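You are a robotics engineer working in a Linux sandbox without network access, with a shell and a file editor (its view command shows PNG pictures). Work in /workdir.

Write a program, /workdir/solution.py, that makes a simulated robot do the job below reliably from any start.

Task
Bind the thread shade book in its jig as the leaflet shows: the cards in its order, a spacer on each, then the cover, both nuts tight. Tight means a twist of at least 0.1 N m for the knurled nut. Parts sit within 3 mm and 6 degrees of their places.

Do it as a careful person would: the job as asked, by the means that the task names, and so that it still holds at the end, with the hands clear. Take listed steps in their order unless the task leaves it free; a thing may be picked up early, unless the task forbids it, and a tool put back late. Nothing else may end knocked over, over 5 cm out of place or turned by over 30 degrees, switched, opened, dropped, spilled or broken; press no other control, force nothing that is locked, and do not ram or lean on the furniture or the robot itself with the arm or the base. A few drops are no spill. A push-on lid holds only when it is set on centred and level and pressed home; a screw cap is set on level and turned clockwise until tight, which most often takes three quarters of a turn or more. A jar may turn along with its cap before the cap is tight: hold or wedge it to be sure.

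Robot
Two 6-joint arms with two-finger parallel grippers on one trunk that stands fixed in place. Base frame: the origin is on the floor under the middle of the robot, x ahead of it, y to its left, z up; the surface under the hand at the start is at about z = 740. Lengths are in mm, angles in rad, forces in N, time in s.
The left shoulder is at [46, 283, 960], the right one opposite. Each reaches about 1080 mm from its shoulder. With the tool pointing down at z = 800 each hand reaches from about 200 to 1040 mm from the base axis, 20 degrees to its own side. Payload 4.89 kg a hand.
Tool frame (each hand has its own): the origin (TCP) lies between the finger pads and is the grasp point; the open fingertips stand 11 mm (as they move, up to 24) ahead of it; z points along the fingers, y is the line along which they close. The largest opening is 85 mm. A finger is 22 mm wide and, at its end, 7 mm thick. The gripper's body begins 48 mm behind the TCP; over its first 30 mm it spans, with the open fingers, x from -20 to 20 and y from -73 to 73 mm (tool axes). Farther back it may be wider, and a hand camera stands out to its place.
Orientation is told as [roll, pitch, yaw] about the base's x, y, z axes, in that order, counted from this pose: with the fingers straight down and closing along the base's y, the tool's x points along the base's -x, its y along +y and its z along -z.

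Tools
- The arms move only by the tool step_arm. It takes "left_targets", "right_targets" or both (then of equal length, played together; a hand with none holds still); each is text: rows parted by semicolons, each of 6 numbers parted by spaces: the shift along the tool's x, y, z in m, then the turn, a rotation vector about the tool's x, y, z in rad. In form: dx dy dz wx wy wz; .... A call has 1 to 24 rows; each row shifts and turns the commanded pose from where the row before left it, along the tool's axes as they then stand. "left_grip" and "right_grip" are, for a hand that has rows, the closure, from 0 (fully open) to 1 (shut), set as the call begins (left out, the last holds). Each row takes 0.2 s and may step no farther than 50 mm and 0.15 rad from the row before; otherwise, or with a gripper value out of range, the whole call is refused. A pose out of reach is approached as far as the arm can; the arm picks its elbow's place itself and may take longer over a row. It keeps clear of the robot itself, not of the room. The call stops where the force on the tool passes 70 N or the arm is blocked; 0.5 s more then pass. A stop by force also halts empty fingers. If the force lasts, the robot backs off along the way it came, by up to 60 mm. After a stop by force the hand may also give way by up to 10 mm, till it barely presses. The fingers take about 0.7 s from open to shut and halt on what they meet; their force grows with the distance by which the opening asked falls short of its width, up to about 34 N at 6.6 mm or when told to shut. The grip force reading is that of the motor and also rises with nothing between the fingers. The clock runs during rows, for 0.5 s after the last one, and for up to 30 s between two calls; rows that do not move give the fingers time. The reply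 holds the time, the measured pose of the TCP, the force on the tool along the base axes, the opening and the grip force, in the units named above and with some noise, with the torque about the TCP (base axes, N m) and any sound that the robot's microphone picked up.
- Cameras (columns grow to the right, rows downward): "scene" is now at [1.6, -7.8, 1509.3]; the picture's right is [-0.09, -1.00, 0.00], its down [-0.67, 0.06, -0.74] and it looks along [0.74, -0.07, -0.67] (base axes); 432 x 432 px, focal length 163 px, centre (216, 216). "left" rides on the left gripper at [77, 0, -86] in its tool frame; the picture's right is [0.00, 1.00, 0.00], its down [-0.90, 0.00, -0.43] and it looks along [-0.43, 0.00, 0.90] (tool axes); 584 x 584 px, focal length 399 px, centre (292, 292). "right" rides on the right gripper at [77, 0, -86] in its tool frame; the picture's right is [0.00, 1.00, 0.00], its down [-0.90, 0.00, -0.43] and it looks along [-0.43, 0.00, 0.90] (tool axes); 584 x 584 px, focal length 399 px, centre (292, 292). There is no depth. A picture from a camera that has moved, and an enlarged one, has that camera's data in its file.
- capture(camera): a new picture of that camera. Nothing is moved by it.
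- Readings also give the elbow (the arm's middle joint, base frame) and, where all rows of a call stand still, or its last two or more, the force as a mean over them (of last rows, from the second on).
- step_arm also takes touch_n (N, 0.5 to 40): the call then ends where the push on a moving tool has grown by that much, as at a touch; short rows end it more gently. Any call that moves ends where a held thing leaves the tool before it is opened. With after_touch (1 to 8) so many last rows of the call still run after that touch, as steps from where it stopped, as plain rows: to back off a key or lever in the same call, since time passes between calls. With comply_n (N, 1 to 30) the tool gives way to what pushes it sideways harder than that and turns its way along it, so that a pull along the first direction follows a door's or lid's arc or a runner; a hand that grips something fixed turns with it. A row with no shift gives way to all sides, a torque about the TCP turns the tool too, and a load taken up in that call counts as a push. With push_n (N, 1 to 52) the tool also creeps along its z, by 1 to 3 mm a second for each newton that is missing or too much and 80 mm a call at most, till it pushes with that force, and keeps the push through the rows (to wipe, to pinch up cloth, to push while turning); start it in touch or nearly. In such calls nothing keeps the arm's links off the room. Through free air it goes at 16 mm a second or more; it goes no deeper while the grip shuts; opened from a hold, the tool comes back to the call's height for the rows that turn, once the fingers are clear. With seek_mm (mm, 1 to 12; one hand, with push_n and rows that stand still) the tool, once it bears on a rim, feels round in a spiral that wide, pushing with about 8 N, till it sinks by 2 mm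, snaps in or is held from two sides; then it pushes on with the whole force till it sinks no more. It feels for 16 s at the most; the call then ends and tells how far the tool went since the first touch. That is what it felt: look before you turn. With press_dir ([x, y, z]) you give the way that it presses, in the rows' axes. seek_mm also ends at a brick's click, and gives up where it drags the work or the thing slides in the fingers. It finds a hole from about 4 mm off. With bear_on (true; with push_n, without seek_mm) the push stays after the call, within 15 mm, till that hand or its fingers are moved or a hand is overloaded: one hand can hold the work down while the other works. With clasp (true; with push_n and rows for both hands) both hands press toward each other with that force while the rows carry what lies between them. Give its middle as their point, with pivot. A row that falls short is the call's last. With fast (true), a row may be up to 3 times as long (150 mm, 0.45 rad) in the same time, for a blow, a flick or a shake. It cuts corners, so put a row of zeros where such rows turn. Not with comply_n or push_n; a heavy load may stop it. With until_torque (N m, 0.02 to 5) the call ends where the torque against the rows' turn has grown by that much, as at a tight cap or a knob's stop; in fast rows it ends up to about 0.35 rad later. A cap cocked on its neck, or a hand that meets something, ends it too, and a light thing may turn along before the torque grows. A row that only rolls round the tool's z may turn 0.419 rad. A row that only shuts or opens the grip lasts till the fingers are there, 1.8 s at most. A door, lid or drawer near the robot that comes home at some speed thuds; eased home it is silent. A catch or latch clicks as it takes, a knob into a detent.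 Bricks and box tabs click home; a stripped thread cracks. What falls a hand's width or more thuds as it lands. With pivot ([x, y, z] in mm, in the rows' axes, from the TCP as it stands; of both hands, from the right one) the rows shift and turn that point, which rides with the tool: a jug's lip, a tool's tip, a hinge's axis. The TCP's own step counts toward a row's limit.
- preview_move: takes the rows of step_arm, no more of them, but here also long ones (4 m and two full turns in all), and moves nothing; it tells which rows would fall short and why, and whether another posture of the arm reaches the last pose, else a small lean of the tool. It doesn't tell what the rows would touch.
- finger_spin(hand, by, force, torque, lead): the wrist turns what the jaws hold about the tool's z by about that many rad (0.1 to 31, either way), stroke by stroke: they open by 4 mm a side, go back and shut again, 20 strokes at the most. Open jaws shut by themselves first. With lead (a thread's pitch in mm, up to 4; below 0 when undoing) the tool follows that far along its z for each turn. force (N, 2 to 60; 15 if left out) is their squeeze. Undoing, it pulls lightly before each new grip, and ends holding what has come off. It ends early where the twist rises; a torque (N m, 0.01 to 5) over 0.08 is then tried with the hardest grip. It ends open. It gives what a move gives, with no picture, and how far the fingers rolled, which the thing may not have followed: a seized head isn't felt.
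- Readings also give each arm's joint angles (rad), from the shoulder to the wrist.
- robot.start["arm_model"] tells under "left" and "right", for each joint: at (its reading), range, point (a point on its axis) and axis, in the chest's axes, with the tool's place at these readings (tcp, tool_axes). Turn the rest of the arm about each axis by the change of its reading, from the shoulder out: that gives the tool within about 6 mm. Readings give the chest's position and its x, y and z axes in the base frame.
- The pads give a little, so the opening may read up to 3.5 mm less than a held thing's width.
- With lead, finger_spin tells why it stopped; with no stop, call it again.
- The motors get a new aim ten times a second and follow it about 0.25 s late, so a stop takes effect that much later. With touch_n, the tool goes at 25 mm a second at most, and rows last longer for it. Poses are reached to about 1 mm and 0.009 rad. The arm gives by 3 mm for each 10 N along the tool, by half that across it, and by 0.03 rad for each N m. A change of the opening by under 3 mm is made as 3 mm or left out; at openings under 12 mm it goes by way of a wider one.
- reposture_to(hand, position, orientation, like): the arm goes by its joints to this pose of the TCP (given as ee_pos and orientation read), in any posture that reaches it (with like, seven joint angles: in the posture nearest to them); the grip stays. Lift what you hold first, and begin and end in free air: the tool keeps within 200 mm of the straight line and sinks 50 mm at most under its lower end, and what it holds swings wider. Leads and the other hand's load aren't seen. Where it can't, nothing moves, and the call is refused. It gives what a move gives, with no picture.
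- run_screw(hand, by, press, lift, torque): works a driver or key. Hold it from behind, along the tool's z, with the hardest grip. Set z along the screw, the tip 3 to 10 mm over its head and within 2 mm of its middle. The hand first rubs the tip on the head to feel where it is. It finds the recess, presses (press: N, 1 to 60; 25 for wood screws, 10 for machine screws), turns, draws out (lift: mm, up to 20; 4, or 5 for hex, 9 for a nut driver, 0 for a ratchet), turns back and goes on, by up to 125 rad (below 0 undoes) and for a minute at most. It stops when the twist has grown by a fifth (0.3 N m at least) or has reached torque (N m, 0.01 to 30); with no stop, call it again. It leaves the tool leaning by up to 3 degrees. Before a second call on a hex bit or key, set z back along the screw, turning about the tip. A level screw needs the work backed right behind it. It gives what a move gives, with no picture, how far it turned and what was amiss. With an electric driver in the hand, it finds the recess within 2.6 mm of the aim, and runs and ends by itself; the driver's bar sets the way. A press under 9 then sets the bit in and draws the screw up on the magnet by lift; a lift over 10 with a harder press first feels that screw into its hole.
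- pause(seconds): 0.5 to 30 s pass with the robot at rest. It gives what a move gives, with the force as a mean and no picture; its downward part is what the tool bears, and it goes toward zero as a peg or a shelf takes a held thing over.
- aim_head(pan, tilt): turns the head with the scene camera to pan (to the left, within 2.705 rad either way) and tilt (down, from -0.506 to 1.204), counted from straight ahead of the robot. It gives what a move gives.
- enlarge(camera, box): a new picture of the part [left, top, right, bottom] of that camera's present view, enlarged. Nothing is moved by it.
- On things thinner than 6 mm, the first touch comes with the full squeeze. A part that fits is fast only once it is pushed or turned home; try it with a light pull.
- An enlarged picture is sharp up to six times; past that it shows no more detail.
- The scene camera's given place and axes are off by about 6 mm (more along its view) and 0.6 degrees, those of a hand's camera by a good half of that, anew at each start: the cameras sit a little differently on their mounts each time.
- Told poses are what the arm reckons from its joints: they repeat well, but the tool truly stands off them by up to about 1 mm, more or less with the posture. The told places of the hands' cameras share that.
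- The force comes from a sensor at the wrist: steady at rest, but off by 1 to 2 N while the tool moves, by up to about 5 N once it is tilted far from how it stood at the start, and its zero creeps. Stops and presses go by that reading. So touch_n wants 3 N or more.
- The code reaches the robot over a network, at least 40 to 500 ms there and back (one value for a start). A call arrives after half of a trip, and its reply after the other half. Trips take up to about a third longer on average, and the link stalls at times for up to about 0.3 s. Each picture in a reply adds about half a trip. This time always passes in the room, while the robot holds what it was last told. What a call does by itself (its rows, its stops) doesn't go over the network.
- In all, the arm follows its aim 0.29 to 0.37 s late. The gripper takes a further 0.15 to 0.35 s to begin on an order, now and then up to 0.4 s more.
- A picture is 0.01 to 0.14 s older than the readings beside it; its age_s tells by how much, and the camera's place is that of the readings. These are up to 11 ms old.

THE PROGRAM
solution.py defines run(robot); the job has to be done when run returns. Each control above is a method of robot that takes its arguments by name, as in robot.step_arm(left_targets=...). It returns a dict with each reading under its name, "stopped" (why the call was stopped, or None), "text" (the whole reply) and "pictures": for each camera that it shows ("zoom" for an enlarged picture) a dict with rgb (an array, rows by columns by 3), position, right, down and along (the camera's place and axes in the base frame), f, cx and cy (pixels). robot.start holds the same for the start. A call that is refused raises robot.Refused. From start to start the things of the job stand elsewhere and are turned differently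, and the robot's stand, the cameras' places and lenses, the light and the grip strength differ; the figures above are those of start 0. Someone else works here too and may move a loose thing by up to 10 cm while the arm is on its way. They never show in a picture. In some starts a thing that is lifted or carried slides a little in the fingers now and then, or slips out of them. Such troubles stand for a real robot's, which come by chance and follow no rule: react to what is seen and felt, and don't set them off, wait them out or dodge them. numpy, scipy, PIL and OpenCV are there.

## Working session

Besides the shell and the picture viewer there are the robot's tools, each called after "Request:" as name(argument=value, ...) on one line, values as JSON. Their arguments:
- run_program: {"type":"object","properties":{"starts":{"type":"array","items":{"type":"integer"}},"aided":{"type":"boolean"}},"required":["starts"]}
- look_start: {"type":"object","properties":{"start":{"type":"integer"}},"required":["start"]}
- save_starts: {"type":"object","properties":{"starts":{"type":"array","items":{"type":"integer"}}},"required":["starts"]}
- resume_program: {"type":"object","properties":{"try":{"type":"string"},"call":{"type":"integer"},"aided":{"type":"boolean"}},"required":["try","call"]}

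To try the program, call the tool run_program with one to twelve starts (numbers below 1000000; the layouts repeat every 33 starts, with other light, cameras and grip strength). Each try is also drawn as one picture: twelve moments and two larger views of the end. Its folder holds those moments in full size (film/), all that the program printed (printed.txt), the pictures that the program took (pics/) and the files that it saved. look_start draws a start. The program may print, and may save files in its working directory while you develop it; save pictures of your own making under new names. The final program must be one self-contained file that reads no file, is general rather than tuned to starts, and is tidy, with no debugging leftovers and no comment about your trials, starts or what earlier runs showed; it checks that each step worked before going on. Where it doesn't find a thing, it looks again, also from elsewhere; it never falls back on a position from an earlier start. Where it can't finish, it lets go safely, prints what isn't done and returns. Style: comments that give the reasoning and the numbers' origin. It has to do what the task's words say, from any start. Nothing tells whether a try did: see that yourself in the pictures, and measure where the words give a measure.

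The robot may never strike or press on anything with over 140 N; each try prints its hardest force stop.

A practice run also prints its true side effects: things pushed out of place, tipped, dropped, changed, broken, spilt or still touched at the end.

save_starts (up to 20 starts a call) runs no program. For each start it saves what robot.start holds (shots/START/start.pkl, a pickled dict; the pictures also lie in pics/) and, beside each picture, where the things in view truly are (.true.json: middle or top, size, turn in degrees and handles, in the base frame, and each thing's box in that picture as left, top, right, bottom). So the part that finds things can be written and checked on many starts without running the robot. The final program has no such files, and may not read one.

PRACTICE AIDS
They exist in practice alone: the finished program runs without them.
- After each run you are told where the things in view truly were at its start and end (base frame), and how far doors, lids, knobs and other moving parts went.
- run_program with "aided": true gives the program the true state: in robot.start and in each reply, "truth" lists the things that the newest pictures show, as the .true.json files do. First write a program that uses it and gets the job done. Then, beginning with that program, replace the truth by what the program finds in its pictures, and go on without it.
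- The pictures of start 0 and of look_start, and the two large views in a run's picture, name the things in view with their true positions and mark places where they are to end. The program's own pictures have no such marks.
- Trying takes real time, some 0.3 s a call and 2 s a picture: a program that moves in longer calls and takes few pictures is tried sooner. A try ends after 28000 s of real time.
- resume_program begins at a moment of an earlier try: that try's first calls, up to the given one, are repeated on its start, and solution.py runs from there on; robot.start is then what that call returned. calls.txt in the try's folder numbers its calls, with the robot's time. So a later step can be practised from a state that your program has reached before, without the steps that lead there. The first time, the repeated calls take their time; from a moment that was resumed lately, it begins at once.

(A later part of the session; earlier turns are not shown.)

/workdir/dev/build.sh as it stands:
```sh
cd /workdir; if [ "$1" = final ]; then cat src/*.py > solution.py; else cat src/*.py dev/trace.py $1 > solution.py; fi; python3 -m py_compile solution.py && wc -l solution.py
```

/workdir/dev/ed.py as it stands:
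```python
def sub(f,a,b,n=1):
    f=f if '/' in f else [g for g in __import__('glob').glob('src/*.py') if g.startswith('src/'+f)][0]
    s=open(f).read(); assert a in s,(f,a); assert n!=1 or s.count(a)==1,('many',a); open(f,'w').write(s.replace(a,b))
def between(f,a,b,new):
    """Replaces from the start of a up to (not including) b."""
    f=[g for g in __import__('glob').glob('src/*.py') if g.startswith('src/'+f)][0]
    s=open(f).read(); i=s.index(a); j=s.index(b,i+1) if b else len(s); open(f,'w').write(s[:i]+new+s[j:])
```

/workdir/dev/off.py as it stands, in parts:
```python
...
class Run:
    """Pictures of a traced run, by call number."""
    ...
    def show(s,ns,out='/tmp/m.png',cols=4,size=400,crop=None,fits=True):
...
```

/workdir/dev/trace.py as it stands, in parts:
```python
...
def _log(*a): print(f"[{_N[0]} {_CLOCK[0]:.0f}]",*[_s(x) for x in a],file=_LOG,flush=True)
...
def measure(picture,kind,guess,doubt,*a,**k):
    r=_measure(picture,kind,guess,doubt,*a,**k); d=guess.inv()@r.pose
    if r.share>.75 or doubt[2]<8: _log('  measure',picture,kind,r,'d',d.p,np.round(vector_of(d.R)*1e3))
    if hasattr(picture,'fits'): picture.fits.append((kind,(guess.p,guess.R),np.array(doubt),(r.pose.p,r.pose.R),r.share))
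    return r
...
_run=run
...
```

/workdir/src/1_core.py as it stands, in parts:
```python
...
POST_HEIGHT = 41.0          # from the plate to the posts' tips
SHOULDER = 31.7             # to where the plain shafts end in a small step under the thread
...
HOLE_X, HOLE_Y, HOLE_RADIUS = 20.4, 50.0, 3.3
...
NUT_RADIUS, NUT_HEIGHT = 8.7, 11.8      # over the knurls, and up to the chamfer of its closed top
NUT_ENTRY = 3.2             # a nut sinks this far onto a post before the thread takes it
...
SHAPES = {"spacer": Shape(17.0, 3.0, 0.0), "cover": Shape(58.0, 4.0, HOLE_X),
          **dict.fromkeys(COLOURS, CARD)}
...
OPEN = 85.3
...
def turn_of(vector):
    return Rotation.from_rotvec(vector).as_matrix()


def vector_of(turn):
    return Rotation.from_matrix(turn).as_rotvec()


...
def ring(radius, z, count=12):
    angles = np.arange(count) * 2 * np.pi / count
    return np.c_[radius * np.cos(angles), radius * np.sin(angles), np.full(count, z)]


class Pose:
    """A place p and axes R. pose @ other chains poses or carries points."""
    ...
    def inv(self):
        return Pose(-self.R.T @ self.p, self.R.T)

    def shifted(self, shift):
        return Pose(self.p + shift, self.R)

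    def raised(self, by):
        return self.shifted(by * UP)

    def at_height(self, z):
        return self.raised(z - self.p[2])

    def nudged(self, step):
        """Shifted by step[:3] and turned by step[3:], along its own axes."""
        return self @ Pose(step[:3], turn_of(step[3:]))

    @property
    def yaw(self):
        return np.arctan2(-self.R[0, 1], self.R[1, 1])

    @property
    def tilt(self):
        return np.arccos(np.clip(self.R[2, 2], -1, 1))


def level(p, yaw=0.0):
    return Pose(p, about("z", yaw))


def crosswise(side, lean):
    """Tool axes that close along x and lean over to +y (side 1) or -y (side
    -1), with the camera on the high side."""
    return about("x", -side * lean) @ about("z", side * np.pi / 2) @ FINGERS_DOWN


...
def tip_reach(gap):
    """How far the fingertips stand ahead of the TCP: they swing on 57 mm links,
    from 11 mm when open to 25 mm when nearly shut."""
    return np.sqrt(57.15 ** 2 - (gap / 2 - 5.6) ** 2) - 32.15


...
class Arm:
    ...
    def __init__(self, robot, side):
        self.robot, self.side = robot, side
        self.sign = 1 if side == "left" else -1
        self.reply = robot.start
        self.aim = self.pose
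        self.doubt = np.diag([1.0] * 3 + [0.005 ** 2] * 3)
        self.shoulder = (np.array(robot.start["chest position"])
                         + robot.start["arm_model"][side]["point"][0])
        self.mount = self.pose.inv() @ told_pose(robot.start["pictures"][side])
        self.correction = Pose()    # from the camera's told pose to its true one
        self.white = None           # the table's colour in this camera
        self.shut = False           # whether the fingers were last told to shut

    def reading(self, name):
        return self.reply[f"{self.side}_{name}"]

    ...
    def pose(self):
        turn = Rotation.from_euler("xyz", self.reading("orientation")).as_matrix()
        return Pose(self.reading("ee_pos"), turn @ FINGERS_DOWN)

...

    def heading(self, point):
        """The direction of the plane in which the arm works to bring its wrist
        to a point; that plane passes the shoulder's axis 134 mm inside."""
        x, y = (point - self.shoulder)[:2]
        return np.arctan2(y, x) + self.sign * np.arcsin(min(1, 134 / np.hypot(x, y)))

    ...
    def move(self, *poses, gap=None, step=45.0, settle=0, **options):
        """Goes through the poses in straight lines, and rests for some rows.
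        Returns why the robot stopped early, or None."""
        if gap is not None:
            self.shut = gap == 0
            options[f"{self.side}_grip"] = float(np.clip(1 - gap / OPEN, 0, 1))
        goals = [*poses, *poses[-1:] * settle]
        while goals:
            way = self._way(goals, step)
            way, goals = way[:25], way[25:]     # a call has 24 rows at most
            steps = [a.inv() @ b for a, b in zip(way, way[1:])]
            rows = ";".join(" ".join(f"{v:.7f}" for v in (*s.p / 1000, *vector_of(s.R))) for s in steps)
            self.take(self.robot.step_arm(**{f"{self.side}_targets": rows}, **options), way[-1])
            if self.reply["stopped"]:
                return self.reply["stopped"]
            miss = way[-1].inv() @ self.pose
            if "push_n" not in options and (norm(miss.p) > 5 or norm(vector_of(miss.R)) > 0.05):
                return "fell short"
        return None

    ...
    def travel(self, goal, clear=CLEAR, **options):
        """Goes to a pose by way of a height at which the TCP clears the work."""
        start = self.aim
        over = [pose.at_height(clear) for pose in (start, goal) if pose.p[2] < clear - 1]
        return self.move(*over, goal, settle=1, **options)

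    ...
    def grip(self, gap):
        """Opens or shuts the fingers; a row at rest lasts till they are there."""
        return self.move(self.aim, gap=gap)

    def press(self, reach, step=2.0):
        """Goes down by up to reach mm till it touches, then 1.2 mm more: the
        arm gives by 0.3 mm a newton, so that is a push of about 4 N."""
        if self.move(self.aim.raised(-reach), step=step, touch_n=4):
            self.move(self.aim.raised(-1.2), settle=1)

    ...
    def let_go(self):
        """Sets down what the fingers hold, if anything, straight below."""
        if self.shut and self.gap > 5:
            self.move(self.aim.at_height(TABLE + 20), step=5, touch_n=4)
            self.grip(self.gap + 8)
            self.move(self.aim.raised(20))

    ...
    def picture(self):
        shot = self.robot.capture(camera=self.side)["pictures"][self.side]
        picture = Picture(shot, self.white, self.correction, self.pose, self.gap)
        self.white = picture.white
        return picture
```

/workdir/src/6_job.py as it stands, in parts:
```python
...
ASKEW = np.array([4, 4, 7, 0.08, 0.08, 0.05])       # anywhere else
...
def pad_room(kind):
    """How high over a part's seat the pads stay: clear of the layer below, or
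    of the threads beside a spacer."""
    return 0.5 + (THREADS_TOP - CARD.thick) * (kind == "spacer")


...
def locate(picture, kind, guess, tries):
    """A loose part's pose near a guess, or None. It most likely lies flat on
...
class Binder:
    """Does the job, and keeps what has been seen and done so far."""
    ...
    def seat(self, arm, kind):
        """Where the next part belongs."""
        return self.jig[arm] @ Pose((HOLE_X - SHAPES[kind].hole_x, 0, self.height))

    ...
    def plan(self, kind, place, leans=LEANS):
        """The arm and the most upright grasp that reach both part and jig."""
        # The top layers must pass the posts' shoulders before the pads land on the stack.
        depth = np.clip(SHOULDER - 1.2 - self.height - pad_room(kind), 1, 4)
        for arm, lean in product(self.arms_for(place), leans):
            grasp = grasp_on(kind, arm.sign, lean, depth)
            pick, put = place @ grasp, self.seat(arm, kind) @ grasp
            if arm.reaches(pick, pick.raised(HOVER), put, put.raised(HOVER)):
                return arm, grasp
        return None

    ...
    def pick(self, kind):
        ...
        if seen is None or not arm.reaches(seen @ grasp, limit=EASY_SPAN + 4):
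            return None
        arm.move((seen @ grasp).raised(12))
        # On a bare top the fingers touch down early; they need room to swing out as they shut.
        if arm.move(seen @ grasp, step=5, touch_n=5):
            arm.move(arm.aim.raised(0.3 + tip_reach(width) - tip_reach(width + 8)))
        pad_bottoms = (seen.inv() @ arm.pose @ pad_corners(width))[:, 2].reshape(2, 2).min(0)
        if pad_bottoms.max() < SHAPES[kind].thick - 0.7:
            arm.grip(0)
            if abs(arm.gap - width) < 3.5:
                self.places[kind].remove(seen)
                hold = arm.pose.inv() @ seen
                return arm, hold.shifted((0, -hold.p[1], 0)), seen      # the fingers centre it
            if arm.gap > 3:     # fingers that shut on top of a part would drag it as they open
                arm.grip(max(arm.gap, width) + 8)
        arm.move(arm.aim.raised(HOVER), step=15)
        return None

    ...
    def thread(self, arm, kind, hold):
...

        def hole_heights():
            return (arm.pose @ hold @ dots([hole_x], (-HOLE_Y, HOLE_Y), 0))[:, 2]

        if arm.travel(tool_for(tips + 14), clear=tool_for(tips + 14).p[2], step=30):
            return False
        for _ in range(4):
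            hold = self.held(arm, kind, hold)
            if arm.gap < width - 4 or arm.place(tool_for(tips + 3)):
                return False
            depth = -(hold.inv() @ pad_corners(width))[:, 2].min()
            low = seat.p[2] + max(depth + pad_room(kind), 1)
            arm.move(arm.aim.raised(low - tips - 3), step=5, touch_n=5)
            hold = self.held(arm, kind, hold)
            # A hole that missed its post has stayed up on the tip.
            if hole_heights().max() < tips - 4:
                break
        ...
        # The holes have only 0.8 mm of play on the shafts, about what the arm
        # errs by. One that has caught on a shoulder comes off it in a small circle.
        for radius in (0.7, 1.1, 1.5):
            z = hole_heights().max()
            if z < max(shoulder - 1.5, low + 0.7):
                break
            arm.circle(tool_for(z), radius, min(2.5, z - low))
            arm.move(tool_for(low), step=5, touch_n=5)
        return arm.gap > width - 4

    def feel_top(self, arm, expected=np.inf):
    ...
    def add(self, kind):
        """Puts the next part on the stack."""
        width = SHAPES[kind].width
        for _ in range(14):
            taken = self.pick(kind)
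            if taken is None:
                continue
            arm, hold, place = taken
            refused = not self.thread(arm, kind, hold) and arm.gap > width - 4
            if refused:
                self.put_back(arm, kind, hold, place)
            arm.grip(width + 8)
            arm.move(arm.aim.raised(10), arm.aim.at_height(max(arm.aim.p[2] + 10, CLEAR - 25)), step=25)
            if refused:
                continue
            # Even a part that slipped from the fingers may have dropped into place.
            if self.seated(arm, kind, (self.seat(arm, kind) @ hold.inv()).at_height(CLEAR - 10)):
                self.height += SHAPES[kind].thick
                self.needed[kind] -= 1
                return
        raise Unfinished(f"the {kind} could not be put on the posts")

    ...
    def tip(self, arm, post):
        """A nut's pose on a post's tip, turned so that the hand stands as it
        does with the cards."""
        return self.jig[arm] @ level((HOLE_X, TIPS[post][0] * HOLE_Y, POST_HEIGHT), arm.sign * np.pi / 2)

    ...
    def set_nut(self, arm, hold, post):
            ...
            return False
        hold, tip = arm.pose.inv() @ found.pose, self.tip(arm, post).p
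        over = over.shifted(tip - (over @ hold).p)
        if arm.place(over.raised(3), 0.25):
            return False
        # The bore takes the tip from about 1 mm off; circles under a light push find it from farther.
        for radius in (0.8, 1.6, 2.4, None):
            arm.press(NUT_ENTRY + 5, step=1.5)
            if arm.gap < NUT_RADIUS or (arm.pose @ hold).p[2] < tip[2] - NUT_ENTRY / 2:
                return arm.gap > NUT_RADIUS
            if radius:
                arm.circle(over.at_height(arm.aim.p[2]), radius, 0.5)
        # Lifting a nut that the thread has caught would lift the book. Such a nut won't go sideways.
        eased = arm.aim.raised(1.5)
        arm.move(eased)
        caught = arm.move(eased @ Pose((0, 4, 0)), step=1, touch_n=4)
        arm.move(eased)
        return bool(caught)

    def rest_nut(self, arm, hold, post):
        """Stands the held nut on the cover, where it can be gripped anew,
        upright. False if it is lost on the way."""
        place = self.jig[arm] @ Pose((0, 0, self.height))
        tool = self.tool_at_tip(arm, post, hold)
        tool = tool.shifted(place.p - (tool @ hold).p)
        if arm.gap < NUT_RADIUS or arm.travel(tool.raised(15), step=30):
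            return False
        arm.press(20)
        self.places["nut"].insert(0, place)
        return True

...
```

```bash
cd /workdir && cat > /tmp/e.py <<'EOF'
exec(open('dev/ed.py').read())
sub('1','''        self.shut = False           # whether the fingers were last told to shut
''','''        self.load = None            # the width of the thing that was gripped
''')
sub('1','''            self.shut = gap == 0
''','''            self.load = None
''')
sub('1','''    def heading(self, point):''','''    @property
    def holds(self):
        """The pads give, so the opening reads up to 3.5 mm short."""
        return self.load is not None and abs(self.gap - self.load) < 3.5

    def heading(self, point):''')
sub('1','''    def press(self, reach''','''    def clamp(self, width):
        """Grips a thing, and tells if that worked. The full force needs an order
        6.6 mm short of the width; fingers told to shut altogether would snap at
        a thing that slips out, and flip it."""
        self.grip(width - 8)
        self.load = width
        return self.holds

    def press(self, reach''')
sub('1','''        if self.shut and self.gap > 5:
''','''        if self.holds:
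''')
sub('6','''            arm.grip(0)
            if abs(arm.gap - width) < 3.5:
''','''            if arm.clamp(width):
''')
sub('6','''            if arm.gap > 3:     # fingers that shut on top of a part would drag it as they open
''','''            if arm.gap > width - 7:     # fingers that met nothing may stand on the part, and would drag it
''')
sub('6','''            if arm.gap < width - 4 or arm.place''','''            if not arm.holds or arm.place''')
sub('6','''        return arm.gap > width - 4
''','''        return arm.holds
''')
sub('6','''and arm.gap > width - 4
''','''and arm.holds
''')
sub('6','''            arm.grip(0)
            if abs(arm.gap - 2 * NUT_RADIUS) < 3:
''','''            if arm.clamp(2 * NUT_RADIUS):
''')
sub('6','''            if arm.gap < NUT_RADIUS or (arm.pose @ hold).p[2] < tip[2] - NUT_ENTRY / 2:
                return arm.gap > NUT_RADIUS
''','''            if not arm.holds or (arm.pose @ hold).p[2] < tip[2] - NUT_ENTRY / 2:
                return arm.holds
''')
sub('6','''        if arm.gap < NUT_RADIUS or arm.travel''','''        if not arm.holds or arm.travel''')
sub('6','''        # The top layers must pass the posts' shoulders before the pads land on the stack.
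        depth = np.clip(SHOULDER - 1.2 - self.height - pad_room(kind), 1, 4)
''','''        # A deep grasp leaves room for a slide, but the top layers should pass
        # the posts' shoulders before the pads land on the stack.
        depth = np.clip(SHOULDER - 1.2 - self.height - pad_room(kind), 3, 8)
''')
EOF
python3 /tmp/e.py; grep -n "arm.gap\|self.gap" src/6_job.py
cat > dev/resume.py <<'EOF'
"""usage: resume.py RUN CALL BODYFILE -> dev/x.py, which sets up Binder b as it stood at CALL and runs the body"""
exec(open('dev/off.py').read())
import re,textwrap
R=Run(sys.argv[1]); N=int(sys.argv[2]); L=[l for l in open(R.dir+'/trace.txt') if (m:=re.match(r'\[(\d+) ',l)) and int(m[1])<=N]; T=''.join(L)
out=['def _run(robot):','    b=Binder(robot); L,R=b.arms; b.working=None']
def lit(p): return f"Pose({p.p.round(4).tolist()},turn_of({vector_of(p.R).round(7).tolist()}))"
kinds=re.findall(r'> add (\w+)',T)[:T.count('< add None')]
h=4+sum(SHAPES[k].thick for k in kinds); tops=[float(x) for x in re.findall(r'< feel_top ([\d.]+)',T)[:2]]
for A,side,top in zip('LR',('left','right'),tops):
    d=[d for d in R.info if d['side']==side and d['n']<=N][-1]
    out.append(f"    {A}.correction={A}.mount.inv()@{lit(Pose(*d['tool']).inv()@Pose(*d['cam']))}; {A}.white=np.float32({d['white'].tolist()})")
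    x,y,z,w=re.findall(rf'sight {A} pic\d+ <(\S+),(\S+),(\S+) y(\S+) ',T)[-1]
    out.append(f"    b.jig[{A}]=level(({x},{y},{z}),{w}); b.top[{A}]={top+(h-4)-.11*len(kinds):.2f}")
out.append(f"    b.height={h}; b.working=min(b.arms,key=lambda a:abs(a.pose.p[1]-470*a.sign)*-1)")
for k in kinds: out.append(f"    b.needed['{k}']-=1")
open('dev/x.py','w').write('\n\n'+'\n'.join(out)+'\n'+textwrap.indent(open(sys.argv[3]).read(),'    '))
EOF
cat > /tmp/body.py <<'EOF'
arm=R; kind='green'
arm.travel(Pose((810.9,-30.1,840),crosswise(-1,0)),clear=0,gap=OPEN)
p=arm.picture(); f=locate(p,kind,b.seat(arm,kind).raised(20),12); _log('LOC',f)
over=b.jig[arm]@Pose((HOLE_X,0,POST_HEIGHT+10))@Pose(-crosswise(-1,0)@(0,0,tip_reach(0)),crosswise(-1,0))
arm.move(over,gap=0,settle=4)
arm.press(20); p=arm.picture(); _log('TOP',arm.pose,measure(p,kind,b.seat(arm,kind).at_height(789.5),ASKEW*(1,1,.2,1,1,1),10))
for k,r in enumerate((1.5,2.5,3.5)):
    mid=over.at_height(arm.aim.p[2])
    for s in ring(r,0,6):
        arm.move(mid.shifted(s),settle=1); _log('  at',arm.pose,arm.reading('force'))
        if arm.reading('force')[2]<1.5: break
    p=arm.picture(); _log('TOP',arm.pose,measure(p,kind,b.seat(arm,kind).at_height(789.5),ASKEW*(1,1,.2,1,1,1),10))
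    arm.move(mid); arm.press(10)
    if arm.pose.p[2]<810: break
arm.move(over); arm.picture()
EOF
python3 dev/resume.py 021_start106 163 /tmp/body.py && sh dev/build.sh dev/x.py
```

```text
330:            if arm.gap > width - 7:     # fingers that met nothing may stand on the part, and would drag it
331:                arm.grip(max(arm.gap, width) + 8)
1484 solution.py
```

Request:
resume_program(try="021_start106", call=163)

```text
start 106: the program ran to its end; ended at 371 s after 13 calls; force stops 0; side effects: none; picture: runs/022_start106/film.png
truly, at the start (base frame, mm): red shade card middle [908.0, -220.0, 761.0], turned -91.0 degrees; spine spacer middle [858.0, -479.0, 760.0], turned -61.0 degrees; yellow shade card middle [918.0, 171.0, 761.0], turned -87.0 degrees; spine spacer middle [902.0, -454.0, 760.0], turned -61.0 degrees; green shade card middle [813.0, -219.0, 761.0], turned -91.0 degrees; spine spacer middle [946.0, -430.0, 760.0], turned -61.0 degrees; blue shade card middle [728.0, 161.0, 761.0], turned -87.0 degrees; spine spacer middle [990.0, -406.0, 760.0], turned -61.0 degrees; purple shade card middle [1003.0, -221.0, 761.0], turned -91.0 degrees; spine spacer middle [1034.0, -382.0, 760.0], turned -61.0 degrees; stitched cover middle [823.0, 166.0, 761.0], turned -87.0 degrees; left card rest middle [823.0, 166.0, 749.0], turned -87.0 degrees; back board middle [811.0, -20.0, 770.0], turned -90.0 degrees
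truly, at the end (base frame, mm): yellow shade card middle [812.0, -19.0, 760.0], turned -90.0 degrees; green shade card middle [812.0, -20.0, 765.0], turned -90.0 degrees; blue shade card middle [728.0, 161.0, 761.0], turned -87.0 degrees; purple shade card middle [1003.0, -221.0, 761.0], turned -91.0 degrees; stitched cover middle [823.0, 166.0, 761.0], turned -87.0 degrees; knurled nut middle [756.0, 310.0, 746.0], turned -58.0 degrees; knurled nut middle [856.0, 366.0, 746.0], turned 11.0 degrees; back board middle [811.0, -20.0, 770.0], turned -90.0 degrees; left card rest middle [823.0, 166.0, 749.0], turned -87.0 degrees; right card rest middle [908.0, -220.0, 749.0], turned -91.0 degrees; shade book leaflet middle [1194.0, 56.0, 873.0], turned -83.0 degrees
```

```bash
cd /workdir && cut -c1-170 runs/022_start106/trace.txt | grep -v "measure.*sh 0.[0-6]"; python3 - <<'EOF'
exec(open('dev/off.py').read())
R=Run('022_start106'); R.show(list(R.by)[:4],cols=2,size=500)
EOF
```

```text
[2 355]   measure pic2 green <819.3,-20.2,781.0 y0.006 t0.690> sh 1.00 d [ 8.4 -0.4 -3.9] [  -5. -690.    3.]
[2 355] LOC <819.3,-20.2,781.0 y0.006 t0.690> sh 1.00
[3 359]    step_arm r (831.30,-18.70,826.30) F (-0.90,-0.10,0.00) gap 0.00 
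[4 362]    step_arm r (831.80,-18.70,807.00) F (-1.10,0.40,1.40) gap 0.00 
[5 362]   measure pic5 green <811.9,-18.9,788.1 y0.003 t0.160> sh 0.77 d [ 1.   1.  -1.4] [ -5. 160.  -2.]
[5 362] TOP <831.8,-18.7,807.0 y-1.562 t3.139> <811.9,-18.9,788.1 y0.003 t0.160> sh 0.77
[6 365]   at <832.6,-19.8,807.1 y-1.562 t3.140> (-1.70,0.30,0.50)
[7 365]   measure pic7 green <811.6,-18.8,787.5 y0.001 t0.146> sh 0.79 d [ 0.7  1.1 -2. ] [ -3. 146.  -4.]
[7 365] TOP <832.6,-19.8,807.1 y-1.562 t3.140> <811.6,-18.8,787.5 y0.001 t0.146> sh 0.79
[9 370]    step_arm r (831.50,-19.80,796.60) F (-0.30,-0.10,-0.40) gap 0.00 
[11 371] end
```

View /tmp/m.png

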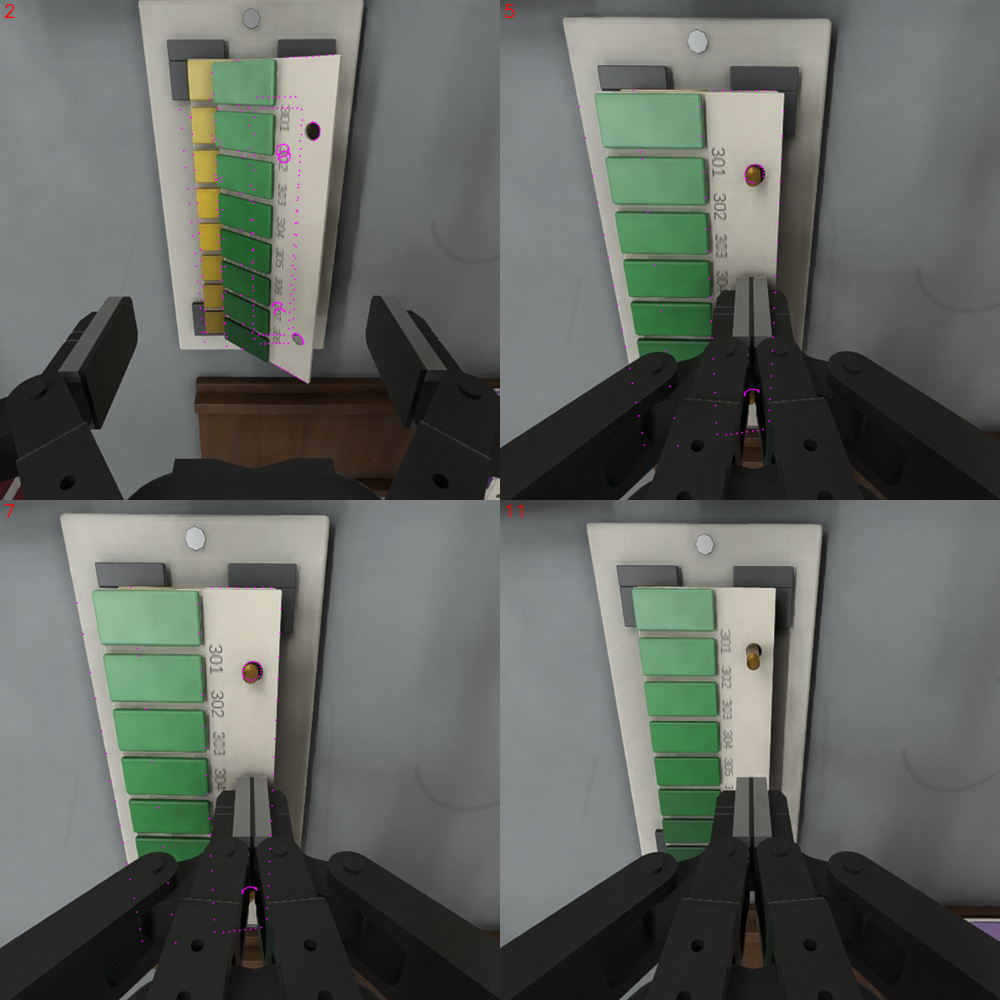

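```bash
cd /workdir && for d in runs/021*; do echo -n "$(basename $d | cut -c10-): "; grep -E 'SHORT|False|< confirm None|< pick_nut None|> survey \([a-z]*\)|> put_back|> rest_nut|held thing' $d/trace.txt | sed 's/^\[\([0-9]*\) [0-9]*\]/\1/; s/  */ /g; s/step_arm.*held thing.*/SLIP/; s/ <.*y.*//' | awk '{printf "%s | ", substr($0,1,24)}' | cut -c1-330; echo; done; grep -E '< survey|pick_nut|measure.* nut' runs/020_start127/trace.txt | sed 's/.*\(nut:.*\)/\1/' | cut -c1-130 | head -12
```

```text
101: 147 SLIP | 147 < thread False | 156 < seated False | 156 > survey (green) | 227 SLIP | 227 < thread False | 229 SHORT L | 236 < seated False | 236 > survey (blue) | 

102: 
104: 256 SHORT R | 313 < set_nut False | 313 > rest_nut L | 329 < set_nut False | 329 > rest_nut L | 

105: 143 SLIP | 143 < thread False | 152 < seated False | 152 > survey (green) | 171 < confirm None | 171 > survey (green) | 191 < confirm None | 191 > survey (green) | 211 < confirm None | 211 > survey (green) | 

106: 161 SLIP | 161 < thread False | 179 < seated False | 185 SHORT R | 186 SLIP | 224 < confirm None | 224 > survey (green) | 

107: 
111: 
113: 
114: 310 > rest_nut L | 

117: 83 SLIP | 83 < thread False | 92 < seated False | 92 > survey (spacer) | 358 < pick_nut None | 358 > survey (nut) | 383 > rest_nut L | 

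130: 
99: 
nut:(<693.5,439.4,740.0 y-0.050 t0.000>,<830.4,550.9,740.0 y-0.050 t0.000>)}
[298 552] > pick_nut left post
[300 556]   measure pic300 nut <692.7,435.7,740.2 y-0.050 t0.000> sh 1.00 d [-0.6 -3.8  0.2] [0. 0. 0.]
[303 565] < pick_nut (L,<0.3,0.0,28.2 y-0.001 t3.139>)
[305 569]   measure pic305 nut <832.6,187.8,808.6 y1.556 t0.001> sh 1.00 d [ 0.  -0.4 -0. ] [0. 0. 0.]
[311 577]   measure pic311 nut <831.3,180.0,787.7 y1.560 t0.000> sh 0.89 d [-0.5 -0.  -0. ] [0. 0. 0.]
[321 737]   measure pic321 nut <830.7,181.3,782.4 y1.560 t0.000> sh 1.00 d [ 0.7  0.6 -0.4] [0. 0. 0.]
[321 737] > pick_nut right post
[324 745]   measure pic324 nut <828.4,549.1,740.2 y-0.050 t0.000> sh 1.00 d [-1.9 -2.   0.2] [0. 0. 0.]
[329 758] < pick_nut None
[329 758] > pick_nut right post
nut:(<899.4,558.7,740.0 y-0.050 t0.000>)}
```

```bash
cd /workdir && awk '/\[32[4-9] /' runs/020_start127/trace.txt | cut -c1-150; echo; awk '/\[35[0-8] /' runs/021_start117/trace.txt | cut -c1-150; grep '< survey' runs/021_start117/trace.txt | sed 's/.*\(nut:.*\)/\1/'; echo; awk '/\[1(6[0-9]|7[0-1]|8[0-9]|9[01]) /' runs/021_start105/trace.txt | cut -c1-150 | head -30;  awk '/\[25[3-7] /' runs/021_start104/trace.txt | cut -c1-190; grep -A4 '> set_nut' runs/021_start104/trace.txt | grep 'measure' | cut -c1-150
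```

```text
[324 745]   measure pic324 nut <828.4,549.1,740.2 y-0.050 t0.000> sh 1.00 d [-1.9 -2.   0.2] [0. 0. 0.]
[324 745] > plan_nut pic324 <828.4,549.1,740.2 y-0.050 t0.000> right post
[324 745] < plan_nut (L,<828.4,549.1,740.2 y1.909 t0.000>,<0.0,0.0,27.4 y-0.000 t3.142>)
[326 753]    step_arm l (828.30,548.40,767.80) F (0.80,-0.10,-0.90) gap 25.20 
[327 755]    step_arm l (828.30,548.40,767.80) F (0.90,-0.10,-1.00) gap 0.00 
[329 758] < pick_nut None
[329 758] > pick_nut right post
[329 758] > survey (nut)

[351 756]   measure pic351 nut <967.3,309.4,739.9 y-0.050 t0.000> sh 0.92 d [-1.2 -0.6 -0.1] [0. 0. 0.]
[351 756] > plan_nut pic351 <967.3,309.4,739.9 y-0.050 t0.000> right post
[351 756] < plan_nut (L,<967.3,309.4,739.9 y1.746 t0.000>,<2.5,0.0,29.1 y-0.000 t2.942>)
[353 758]   measure pic353 nut <967.1,309.6,739.9 y1.746 t0.000> sh 1.00 d [0.2 0.2 0. ] [0. 0. 0.]
[355 762]    step_arm l (966.70,312.60,768.80) F (-0.60,-0.50,0.10) gap 26.00 
[356 763]    step_arm l (966.80,312.60,768.80) F (-0.70,-0.60,0.30) gap 0.00 
[358 766] < pick_nut None
[358 766] > pick_nut right post
[358 766] > survey (nut)
nut:(<826.5,367.0,740.0 y-0.050 t0.000>,<968.5,310.0,740.0 y-0.050 t0.000>)}
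nut:(<826.5,367.0,740.0 y-0.050 t0.000>,<968.5,310.0,740.0 y-0.050 t0.000>)}
nut:(<1006.2,259.9,740.0 y-0.050 t0.000>)}

[163 316]   measure pic163 green <763.4,71.6,760.2 y0.180 t0.006> sh 0.65 d [-1.2  0.2  1.2] [ -3.  -6. -10.]
[163 316]   measure pic163 green <759.6,63.5,739.9 y0.198 t0.010> sh 0.55 d [-0.4  0.7 -0.1] [-9. -2.  8.]
[163 316]   measure pic163 green <767.9,71.3,757.1 y0.214 t0.396> sh 1.00 d [ 3.6 -0.4 -0.9] [ -74. -389.   40.]
[168 326] < survey None {spacer:(<824.5,-315.8,759.0 y0.226 t0.000>,<876.5,-303.8,759.0 y0.224 t0.000>,<778.4,-326.1,759.0 y0.224 t0.000>) cover:(<843
[168 326] > confirm L green <765.8,80.8,737.0 y0.200 t0.267> <759.6,90.7,811.8 y1.787 t2.875> 66.00
[171 334]   measure pic171 green <758.1,76.2,740.0 y0.213 t0.025> sh 0.41 d [-8.  -1.8 -0. ] [24.  7. 13.]
[171 334]   measure pic171 green <769.4,69.6,758.9 y0.222 t0.066> sh 0.60 d [ 4.8 -3.5 -0.1] [-63. -19.  23.]
[171 334]   measure pic171 green <759.9,78.4,723.8 y0.178 t0.291> sh 0.52 d [ -9.5  -0.3 -11.2] [-31. -16. -13.]
[171 334] < confirm None
[171 334] < pick None
[171 334] > pick green
[171 334] > survey (green)
[182 360]   measure pic182 green <764.0,81.1,738.4 y0.202 t0.005> sh 0.74 d [-1.6  3.2 -1.6] [-1. -5. -0.]
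[182 360]   measure pic182 green <772.5,71.9,758.5 y0.205 t0.005> sh 0.57 d [ 2.6  2.2 -0.5] [-2. -4.  3.]
[182 360]   measure pic182 green <765.7,80.7,737.8 y0.198 t0.264> sh 0.86 d [-0.1  2.5 -2.3] [ -63. -256.    4.]
[187 371] < survey None {spacer:(<824.5,-315.8,759.0 y0.226 t0.000>,<876.5,-303.8,759.0 y0.224 t0.000>,<778.4,-326.1,759.0 y0.224 t0.000>) cover:(<843
[187 371] > confirm L green <765.7,80.7,737.8 y0.198 t0.264> <759.6,90.7,812.6 y1.785 t2.878> 66.00
[191 382]   measure pic191 green <768.3,85.1,741.2 y0.193 t0.029> sh 0.45 d [3.7 4.6 1.2] [-28.  -6.  -5.]
[191 382]   measure pic191 green <768.1,69.6,761.1 y0.243 t0.043> sh 0.58 d [ 3.5 -3.6  2.1] [-28. -33.  45.]
[191 382]   measure pic191 green <769.9,83.7,745.7 y0.145 t0.536> sh 0.55 d [6.6 1.6 6.6] [-203. -209.   22.]
[191 382] < confirm None
[191 382] < pick None
[191 382] > pick green
[191 382] > survey (green)
[253 569]    step_arm r (810.00,62.00,796.90) F (-1.40,3.80,16.30) gap 58.00 
[254 570]    step_arm r (810.20,62.10,796.70) F (-3.30,2.80,17.30) gap 58.00 
[254 570] < thread True
[256 574]   SHORT R <810.0,61.9,825.0 y-1.582 t2.778> <809.3,61.0,815.3 y-1.581 t2.792> 740.88 clock: 573.5 left_ee_pos: [600.0, 469.6, 999.6] left_orientation: [0.005, 0.442, 1.571] left_fo
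[256 574] > seated R purple <809.4,62.4,840.0 y-1.586 t2.793>
[256 574] > feel_top R 773.65
[257 575]    step_arm r (830.50,85.70,819.60) F (-0.40,0.70,0.10) gap 0.00 
[313 684]   measure pic313 nut <829.2,135.2,808.0 y1.575 t0.001> sh 0.90 d [-1.5  1.  -0.2] [0. 0. 0.]
[329 721]   measure pic329 nut <828.6,135.3,808.4 y1.566 t0.003> sh 1.00 d [-1.8  0.3 -0.2] [0. 0. 0.]
[345 757]   measure pic345 nut <829.0,135.8,808.1 y1.563 t0.002> sh 1.00 d [-0.6  0.9 -0.1] [0. 0. 0.]
[377 974]   measure pic377 nut <828.7,36.7,807.9 y1.568 t0.002> sh 0.90 d [ 0.1  0.5 -0.1] [0. 0. 0.]
```

```bash
cd /workdir && awk '/> thread R purple/{f=1} f' runs/021_start104/trace.txt | head -24 | cut -c1-200; grep -nE '^ *25[3-7] ' runs/021_start104/calls.txt; grep -c . runs/021_start104/calls.txt; for d in runs/02[01]*; do awk -v d=$(basename $d) '/step_arm/{ if (match($0,/F \([^)]*\)/)) { s=substr($0,RSTART+3,RLENGTH-4); split(s,a,","); f=sqrt(a[1]^2+a[2]^2+a[3]^2); if (f>9) o=o" "substr($1,2)":"int(f)} } END{print d,o}' $d/trace.txt; done
```

```text
[243 542] > thread R purple <9.4,0.0,23.1 y-1.573 t2.793>
[245 545]   measure pic245 purple <809.7,79.1,803.5 y-0.016 t0.010> sh 0.92 d [-0.6  0.2  0.4] [-7. -4. -3.]
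[247 550]    step_arm r (810.00,62.30,799.40) F (-1.40,1.50,1.80) gap 58.00 STOP stopped in row 3 (right hand): the force on the tool changed by as much as 
[248 550]   measure pic248 purple <809.9,79.5,781.6 y-0.016 t0.006> sh 0.88 d [0.2 0.2 0.2] [-4.  4.  0.]
[249 557]    step_arm r (809.60,62.10,799.20) F (-1.60,2.00,6.20) gap 58.00 
[250 558]    step_arm r (809.70,62.00,799.10) F (-2.30,3.60,9.80) gap 58.00 
[251 563]    step_arm r (810.50,62.00,798.40) F (-2.10,3.90,11.70) gap 58.00 
[252 564]    step_arm r (810.50,62.00,797.70) F (-1.30,3.90,15.00) gap 58.00 
[253 569]    step_arm r (810.00,62.00,796.90) F (-1.40,3.80,16.30) gap 58.00 
[254 570]    step_arm r (810.20,62.10,796.70) F (-3.30,2.80,17.30) gap 58.00 
[254 570] < thread True
[256 574]   SHORT R <810.0,61.9,825.0 y-1.582 t2.778> <809.3,61.0,815.3 y-1.581 t2.792> 740.88 clock: 573.5 left_ee_pos: [600.0, 469.6, 999.6] left_orientation: [0.005, 0.442, 1.571] left_force: [-0.4
[256 574] > seated R purple <809.4,62.4,840.0 y-1.586 t2.793>
[256 574] > feel_top R 773.65
[257 575]    step_arm r (830.50,85.70,819.60) F (-0.40,0.70,0.10) gap 0.00 
[258 577]    step_arm r (830.40,85.30,806.50) F (-0.20,1.30,0.80) gap 0.00 
[259 580]    step_arm r (830.50,85.50,799.40) F (-0.10,1.30,1.20) gap 0.00 STOP stopped in row 7 (right hand): the force on the tool changed by as much as 
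[261 582] < feel_top 773.15
[263 584]   sight R pic263 <810.3,79.8,749.6 y-0.009 t0.000> 
[263 584]   measure pic263 purple <810.6,79.2,772.7 y-0.011 t0.004> sh 0.86 d [ 0.3 -0.6 -0.9] [-4.  1. -2.]
[263 584] < seated True
[263 584] < add None
[263 584] > add spacer
[263 584] > pick spacer
253:253 568.6 s step_arm
254:254 569.9 s step_arm
255:255 572.0 s step_arm
256:256 573.5 s step_arm
257:257 575.4 s step_arm
407
020_start100 
020_start103 
020_start108 
020_start114 
020_start116 
020_start117 
020_start120 
020_start127 
021_start101  227:24
021_start102 
021_start104  250:10 251:12 252:15 253:16 254:17
021_start105 
021_start106  185:11
021_start107 
021_start111 
021_start113 
021_start114 
021_start117 
021_start130 
021_start99 
```

```bash
cd /workdir && python3 - <<'EOF'
import re,glob,collections
c=collections.Counter(); ex=[]
for d in sorted(glob.glob('runs/018*')+glob.glob('runs/02[01]*')):
    T=open(d+'/trace.txt').read()
    for m in re.finditer(r'> thread (.) (\w+) <[^>]* t([\d.]+)>\n(.*?)\[\d+ (\d+)\] < thread (\w+)',T,re.S):
        st=re.findall(r'step_arm . \(([^)]*)\) F \(([^)]*)\) gap \S+ (STOP)?',m[4]); n=len(st)
        c[(n,m[6])]+=1
        if n>1: ex.append(d[5:]+' '+m[1]+m[2]+' '+m[3]+' '+' '.join(s[0].split(',')[2][:-1]+'('+','.join(f'{float(x):.0f}' for x in s[1].split(','))+')'+s[2][:1] for s in st))
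    for m in re.finditer(r'> feel_top . ([\d.]+)\n(.*?)< feel_top ([\d.]+)',T,re.S):
        c[('feel',m[2].count('step_arm'))]+=1
print(c); print('\n'.join(ex))
EOF
```

```text
Counter({(1, 'True'): 238, ('feel', 3): 210, (3, 'True'): 59, (1, 'False'): 6, (2, 'True'): 3, ('feel', 7): 2, (7, 'True'): 2, (4, 'True'): 1, ('feel', 9): 1})
018_start34 Rred 2.791 799.3(-2,0,1)S 796.9(-1,-0,-1) 775.2(-1,0,-1)
018_start34 Lyellow 3.139 796.5(-1,-1,1)S 793.6(-0,-0,0) 779.3(-0,-0,0)
018_start34 Rspacer 2.793 803.7(-1,-0,-1)S 801.7(-1,-0,-0) 790.6(-1,-0,-1)
018_start34 Rgreen 2.966 798.5(-1,0,0)S 796.8(-1,0,-0) 785.3(-1,-0,-1)
018_start36 Lblue 3.140 796.9(1,0,1)S 794.7(0,0,0) 788.4(0,0,0)
018_start40 Rspacer 3.140 800.8(0,-0,0)S 800.3(-0,0,0) 787.6(0,-0,0)
018_start41 Rspacer 2.528 801.4(-1,-1,2) 803.7(-1,-1,-0) 801.0(-2,-1,0)
018_start48 Rspacer 3.140 801.0(0,-0,-0)S 799.8(0,0,-0) 792.3(0,0,-0)
018_start48 Rspacer 3.138 801.9(0,0,1)S 799.4(0,0,0) 798.4(0,-0,-0)
018_start54 Rred 2.793 799.4(-0,1,1)S 796.8(-1,1,-0) 775.6(-1,1,0)
018_start54 Rspacer 2.653 805.1(-1,0,1) 804.9(-1,1,-0) 804.8(-1,1,0)
018_start54 Lcover 3.137 800.4(-0,0,-1)S 798.9(-0,0,0) 799.1(-0,0,0)
018_start56 Rspacer 2.655 803.3(0,-0,3)S 801.2(0,-0,2) 795.3(1,0,2)
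018_start56 Rspacer 2.655 804.7(1,0,2) 803.6(0,-0,2) 803.8(0,-0,2)
018_start61 Rspacer 2.791 803.9(1,2,1)S 803.7(0,4,0) 791.1(1,4,-0)S
018_start61 Lyellow 2.791 811.0(-0,-1,0)S 782.5(0,0,0)
018_start61 Rspacer 2.796 804.7(0,1,2)S 803.4(0,4,0) 791.3(1,2,1)
018_start61 Rspacer 2.789 804.2(0,1,0)S 801.5(1,1,-0) 791.1(0,1,0)
018_start61 Rgreen 2.967 798.0(-0,2,-0)S 796.5(-0,1,-0) 785.6(-0,0,0)
020_start100 Rspacer 2.793 803.5(-0,-0,0)S 802.0(-0,-1,0) 801.1(-0,-1,1)
020_start100 Rspacer 2.791 806.2(-0,-1,1) 805.7(-0,-1,0) 805.5(-0,-1,0)
020_start100 Lcover 3.140 799.8(0,0,0) 798.2(0,0,0) 798.1(0,0,0)
020_start108 Rspacer 2.971 803.0(1,1,1)S 800.5(0,-0,0) 800.5(0,0,0)
020_start108 Lcover 3.138 799.9(-1,-1,-1) 798.3(-1,-1,-0) 798.4(-1,-0,-1)
020_start116 Rred 2.653 799.8(1,-0,3)S 797.6(1,1,1) 776.5(1,-0,1)
020_start116 Rspacer 2.529 804.4(2,0,2)S 803.7(2,-0,1) 786.3(2,-0,0)
020_start116 Rspacer 2.533 802.7(1,1,1)S 805.3(1,0,1) 792.2(2,0,2)
020_start116 Rspacer 2.534 805.2(1,-0,2) 807.6(1,-0,1) 806.6(2,-0,1)
020_start117 Rspacer 3.137 801.8(-1,0,1)S 798.2(-0,0,-1) 787.0(-1,-0,-0)
020_start117 Lblue 3.140 794.8(-0,1,-1)S 797.5(-0,0,-0) 788.7(-0,0,0)
020_start117 Rspacer 3.138 810.3(-0,-0,-1)S 802.1(-1,-0,0)S 799.3(-0,0,-1) 798.0(-0,0,-1)
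020_start120 Rgreen 2.791 800.6(-1,0,1)S 798.9(-1,-0,0) 788.1(-1,-0,0)
020_start120 Lblue 3.136 794.7(0,1,0)S 792.9(-1,1,0) 787.8(0,1,1)
020_start120 Lcover 3.136 799.7(-0,0,2) 798.1(-0,1,0) 798.5(-1,1,0)
020_start127 Lblue 3.136 796.1(0,-0,-0)S 792.7(0,0,-1) 788.6(1,0,-0)
020_start127 Rspacer 2.791 804.1(-1,1,0)S 801.0(-0,1,-2) 800.4(-0,-0,-1)
020_start127 Lcover 3.140 800.4(-0,0,2) 799.1(1,0,-0) 799.1(1,-0,-0)
021_start101 Rspacer 2.653 803.7(0,2,1)S 801.2(-0,2,0) 789.8(0,1,0)
021_start102 Rspacer 2.789 803.6(1,-1,1)S 802.2(1,0,2) 788.1(1,-1,2)
021_start102 Rgreen 2.969 798.5(0,0,1)S 795.9(-0,-0,0) 785.6(1,-1,2)
021_start102 Lblue 3.137 805.1(-0,0,-0)S 788.4(0,0,-0)
021_start102 Lcover 3.135 798.9(-0,0,2) 797.6(0,0,0) 797.6(0,0,-0)
021_start104 Rspacer 2.964 804.0(-1,1,1)S 801.9(-1,1,0) 789.8(-0,1,0)
021_start104 Rspacer 2.969 802.9(-1,1,2)S 800.5(-1,1,0) 795.1(-0,1,0)
021_start104 Rspacer 2.973 799.7(-1,1,1) 798.2(-1,0,0) 797.1(-1,0,0)
021_start104 Rpurple 2.793 799.4(-1,2,2)S 799.2(-2,2,6) 799.1(-2,4,10) 798.4(-2,4,12) 797.7(-1,4,15) 796.9(-1,4,16) 796.7(-3,3,17)
021_start104 Rspacer 2.967 804.0(-0,1,0) 803.0(-1,1,0) 802.9(-1,1,0)
021_start105 Rspacer 2.967 803.8(-1,0,1)S 799.5(-0,0,-0)
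021_start105 Rspacer 2.969 806.5(-1,-0,2) 805.3(-1,-0,0) 805.4(-1,-0,0)
021_start107 Rgreen 2.657 800.2(0,-1,1)S 798.4(1,-1,1) 787.8(1,-1,1)
021_start107 Lblue 3.140 798.3(1,1,0)S 795.6(1,1,0) 789.6(1,1,1)
021_start107 Rpurple 2.653 799.0(1,-1,0) 797.7(1,-0,1) 797.7(0,-1,1)
021_start107 Lcover 3.140 800.5(0,1,1)S 798.5(1,2,0) 799.2(1,1,0)
021_start111 Rspacer 2.966 802.4(0,-0,2)S 800.1(0,0,0) 800.1(0,0,0)
021_start111 Rpurple 3.139 796.7(1,0,1)S 794.4(2,4,1) 793.4(0,1,0)
021_start111 Rspacer 2.966 805.3(0,0,-0) 804.4(0,0,-0) 804.5(0,0,-0)
021_start111 Lcover 3.138 799.1(1,1,1)S 797.8(1,-0,-0) 797.8(1,-0,-0)
021_start113 Rred 2.964 798.6(1,0,-0)S 797.1(0,-0,-0) 775.6(1,1,0)
021_start114 Rred 3.142 796.7(-0,0,1)S 793.5(0,-0,0) 772.8(-0,0,0)
021_start114 Rpurple 3.140 797.2(-0,-0,1)S 794.1(0,-0,0) 794.1(0,-0,0)
021_start117 Rspacer 3.138 801.9(-1,-0,0)S 799.1(-0,0,-1) 797.6(-0,0,-0)
021_start130 Rpurple 3.142 796.0(1,0,3) 795.8(0,-1,6) 795.6(1,2,5) 795.0(-1,1,6) 795.2(0,-0,5) 794.5(1,2,6) 794.5(0,1,6)
021_start130 Rspacer 2.967 804.5(-0,-1,1) 803.0(-1,1,1) 803.1(-1,1,1)
021_start99 Rred 3.140 805.0(-0,0,-0)S 805.4(-1,1,0)S 774.7(-0,0,1)
021_start99 Rspacer 2.966 805.9(0,-0,2) 805.1(0,-0,1) 805.1(0,-0,1)
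```

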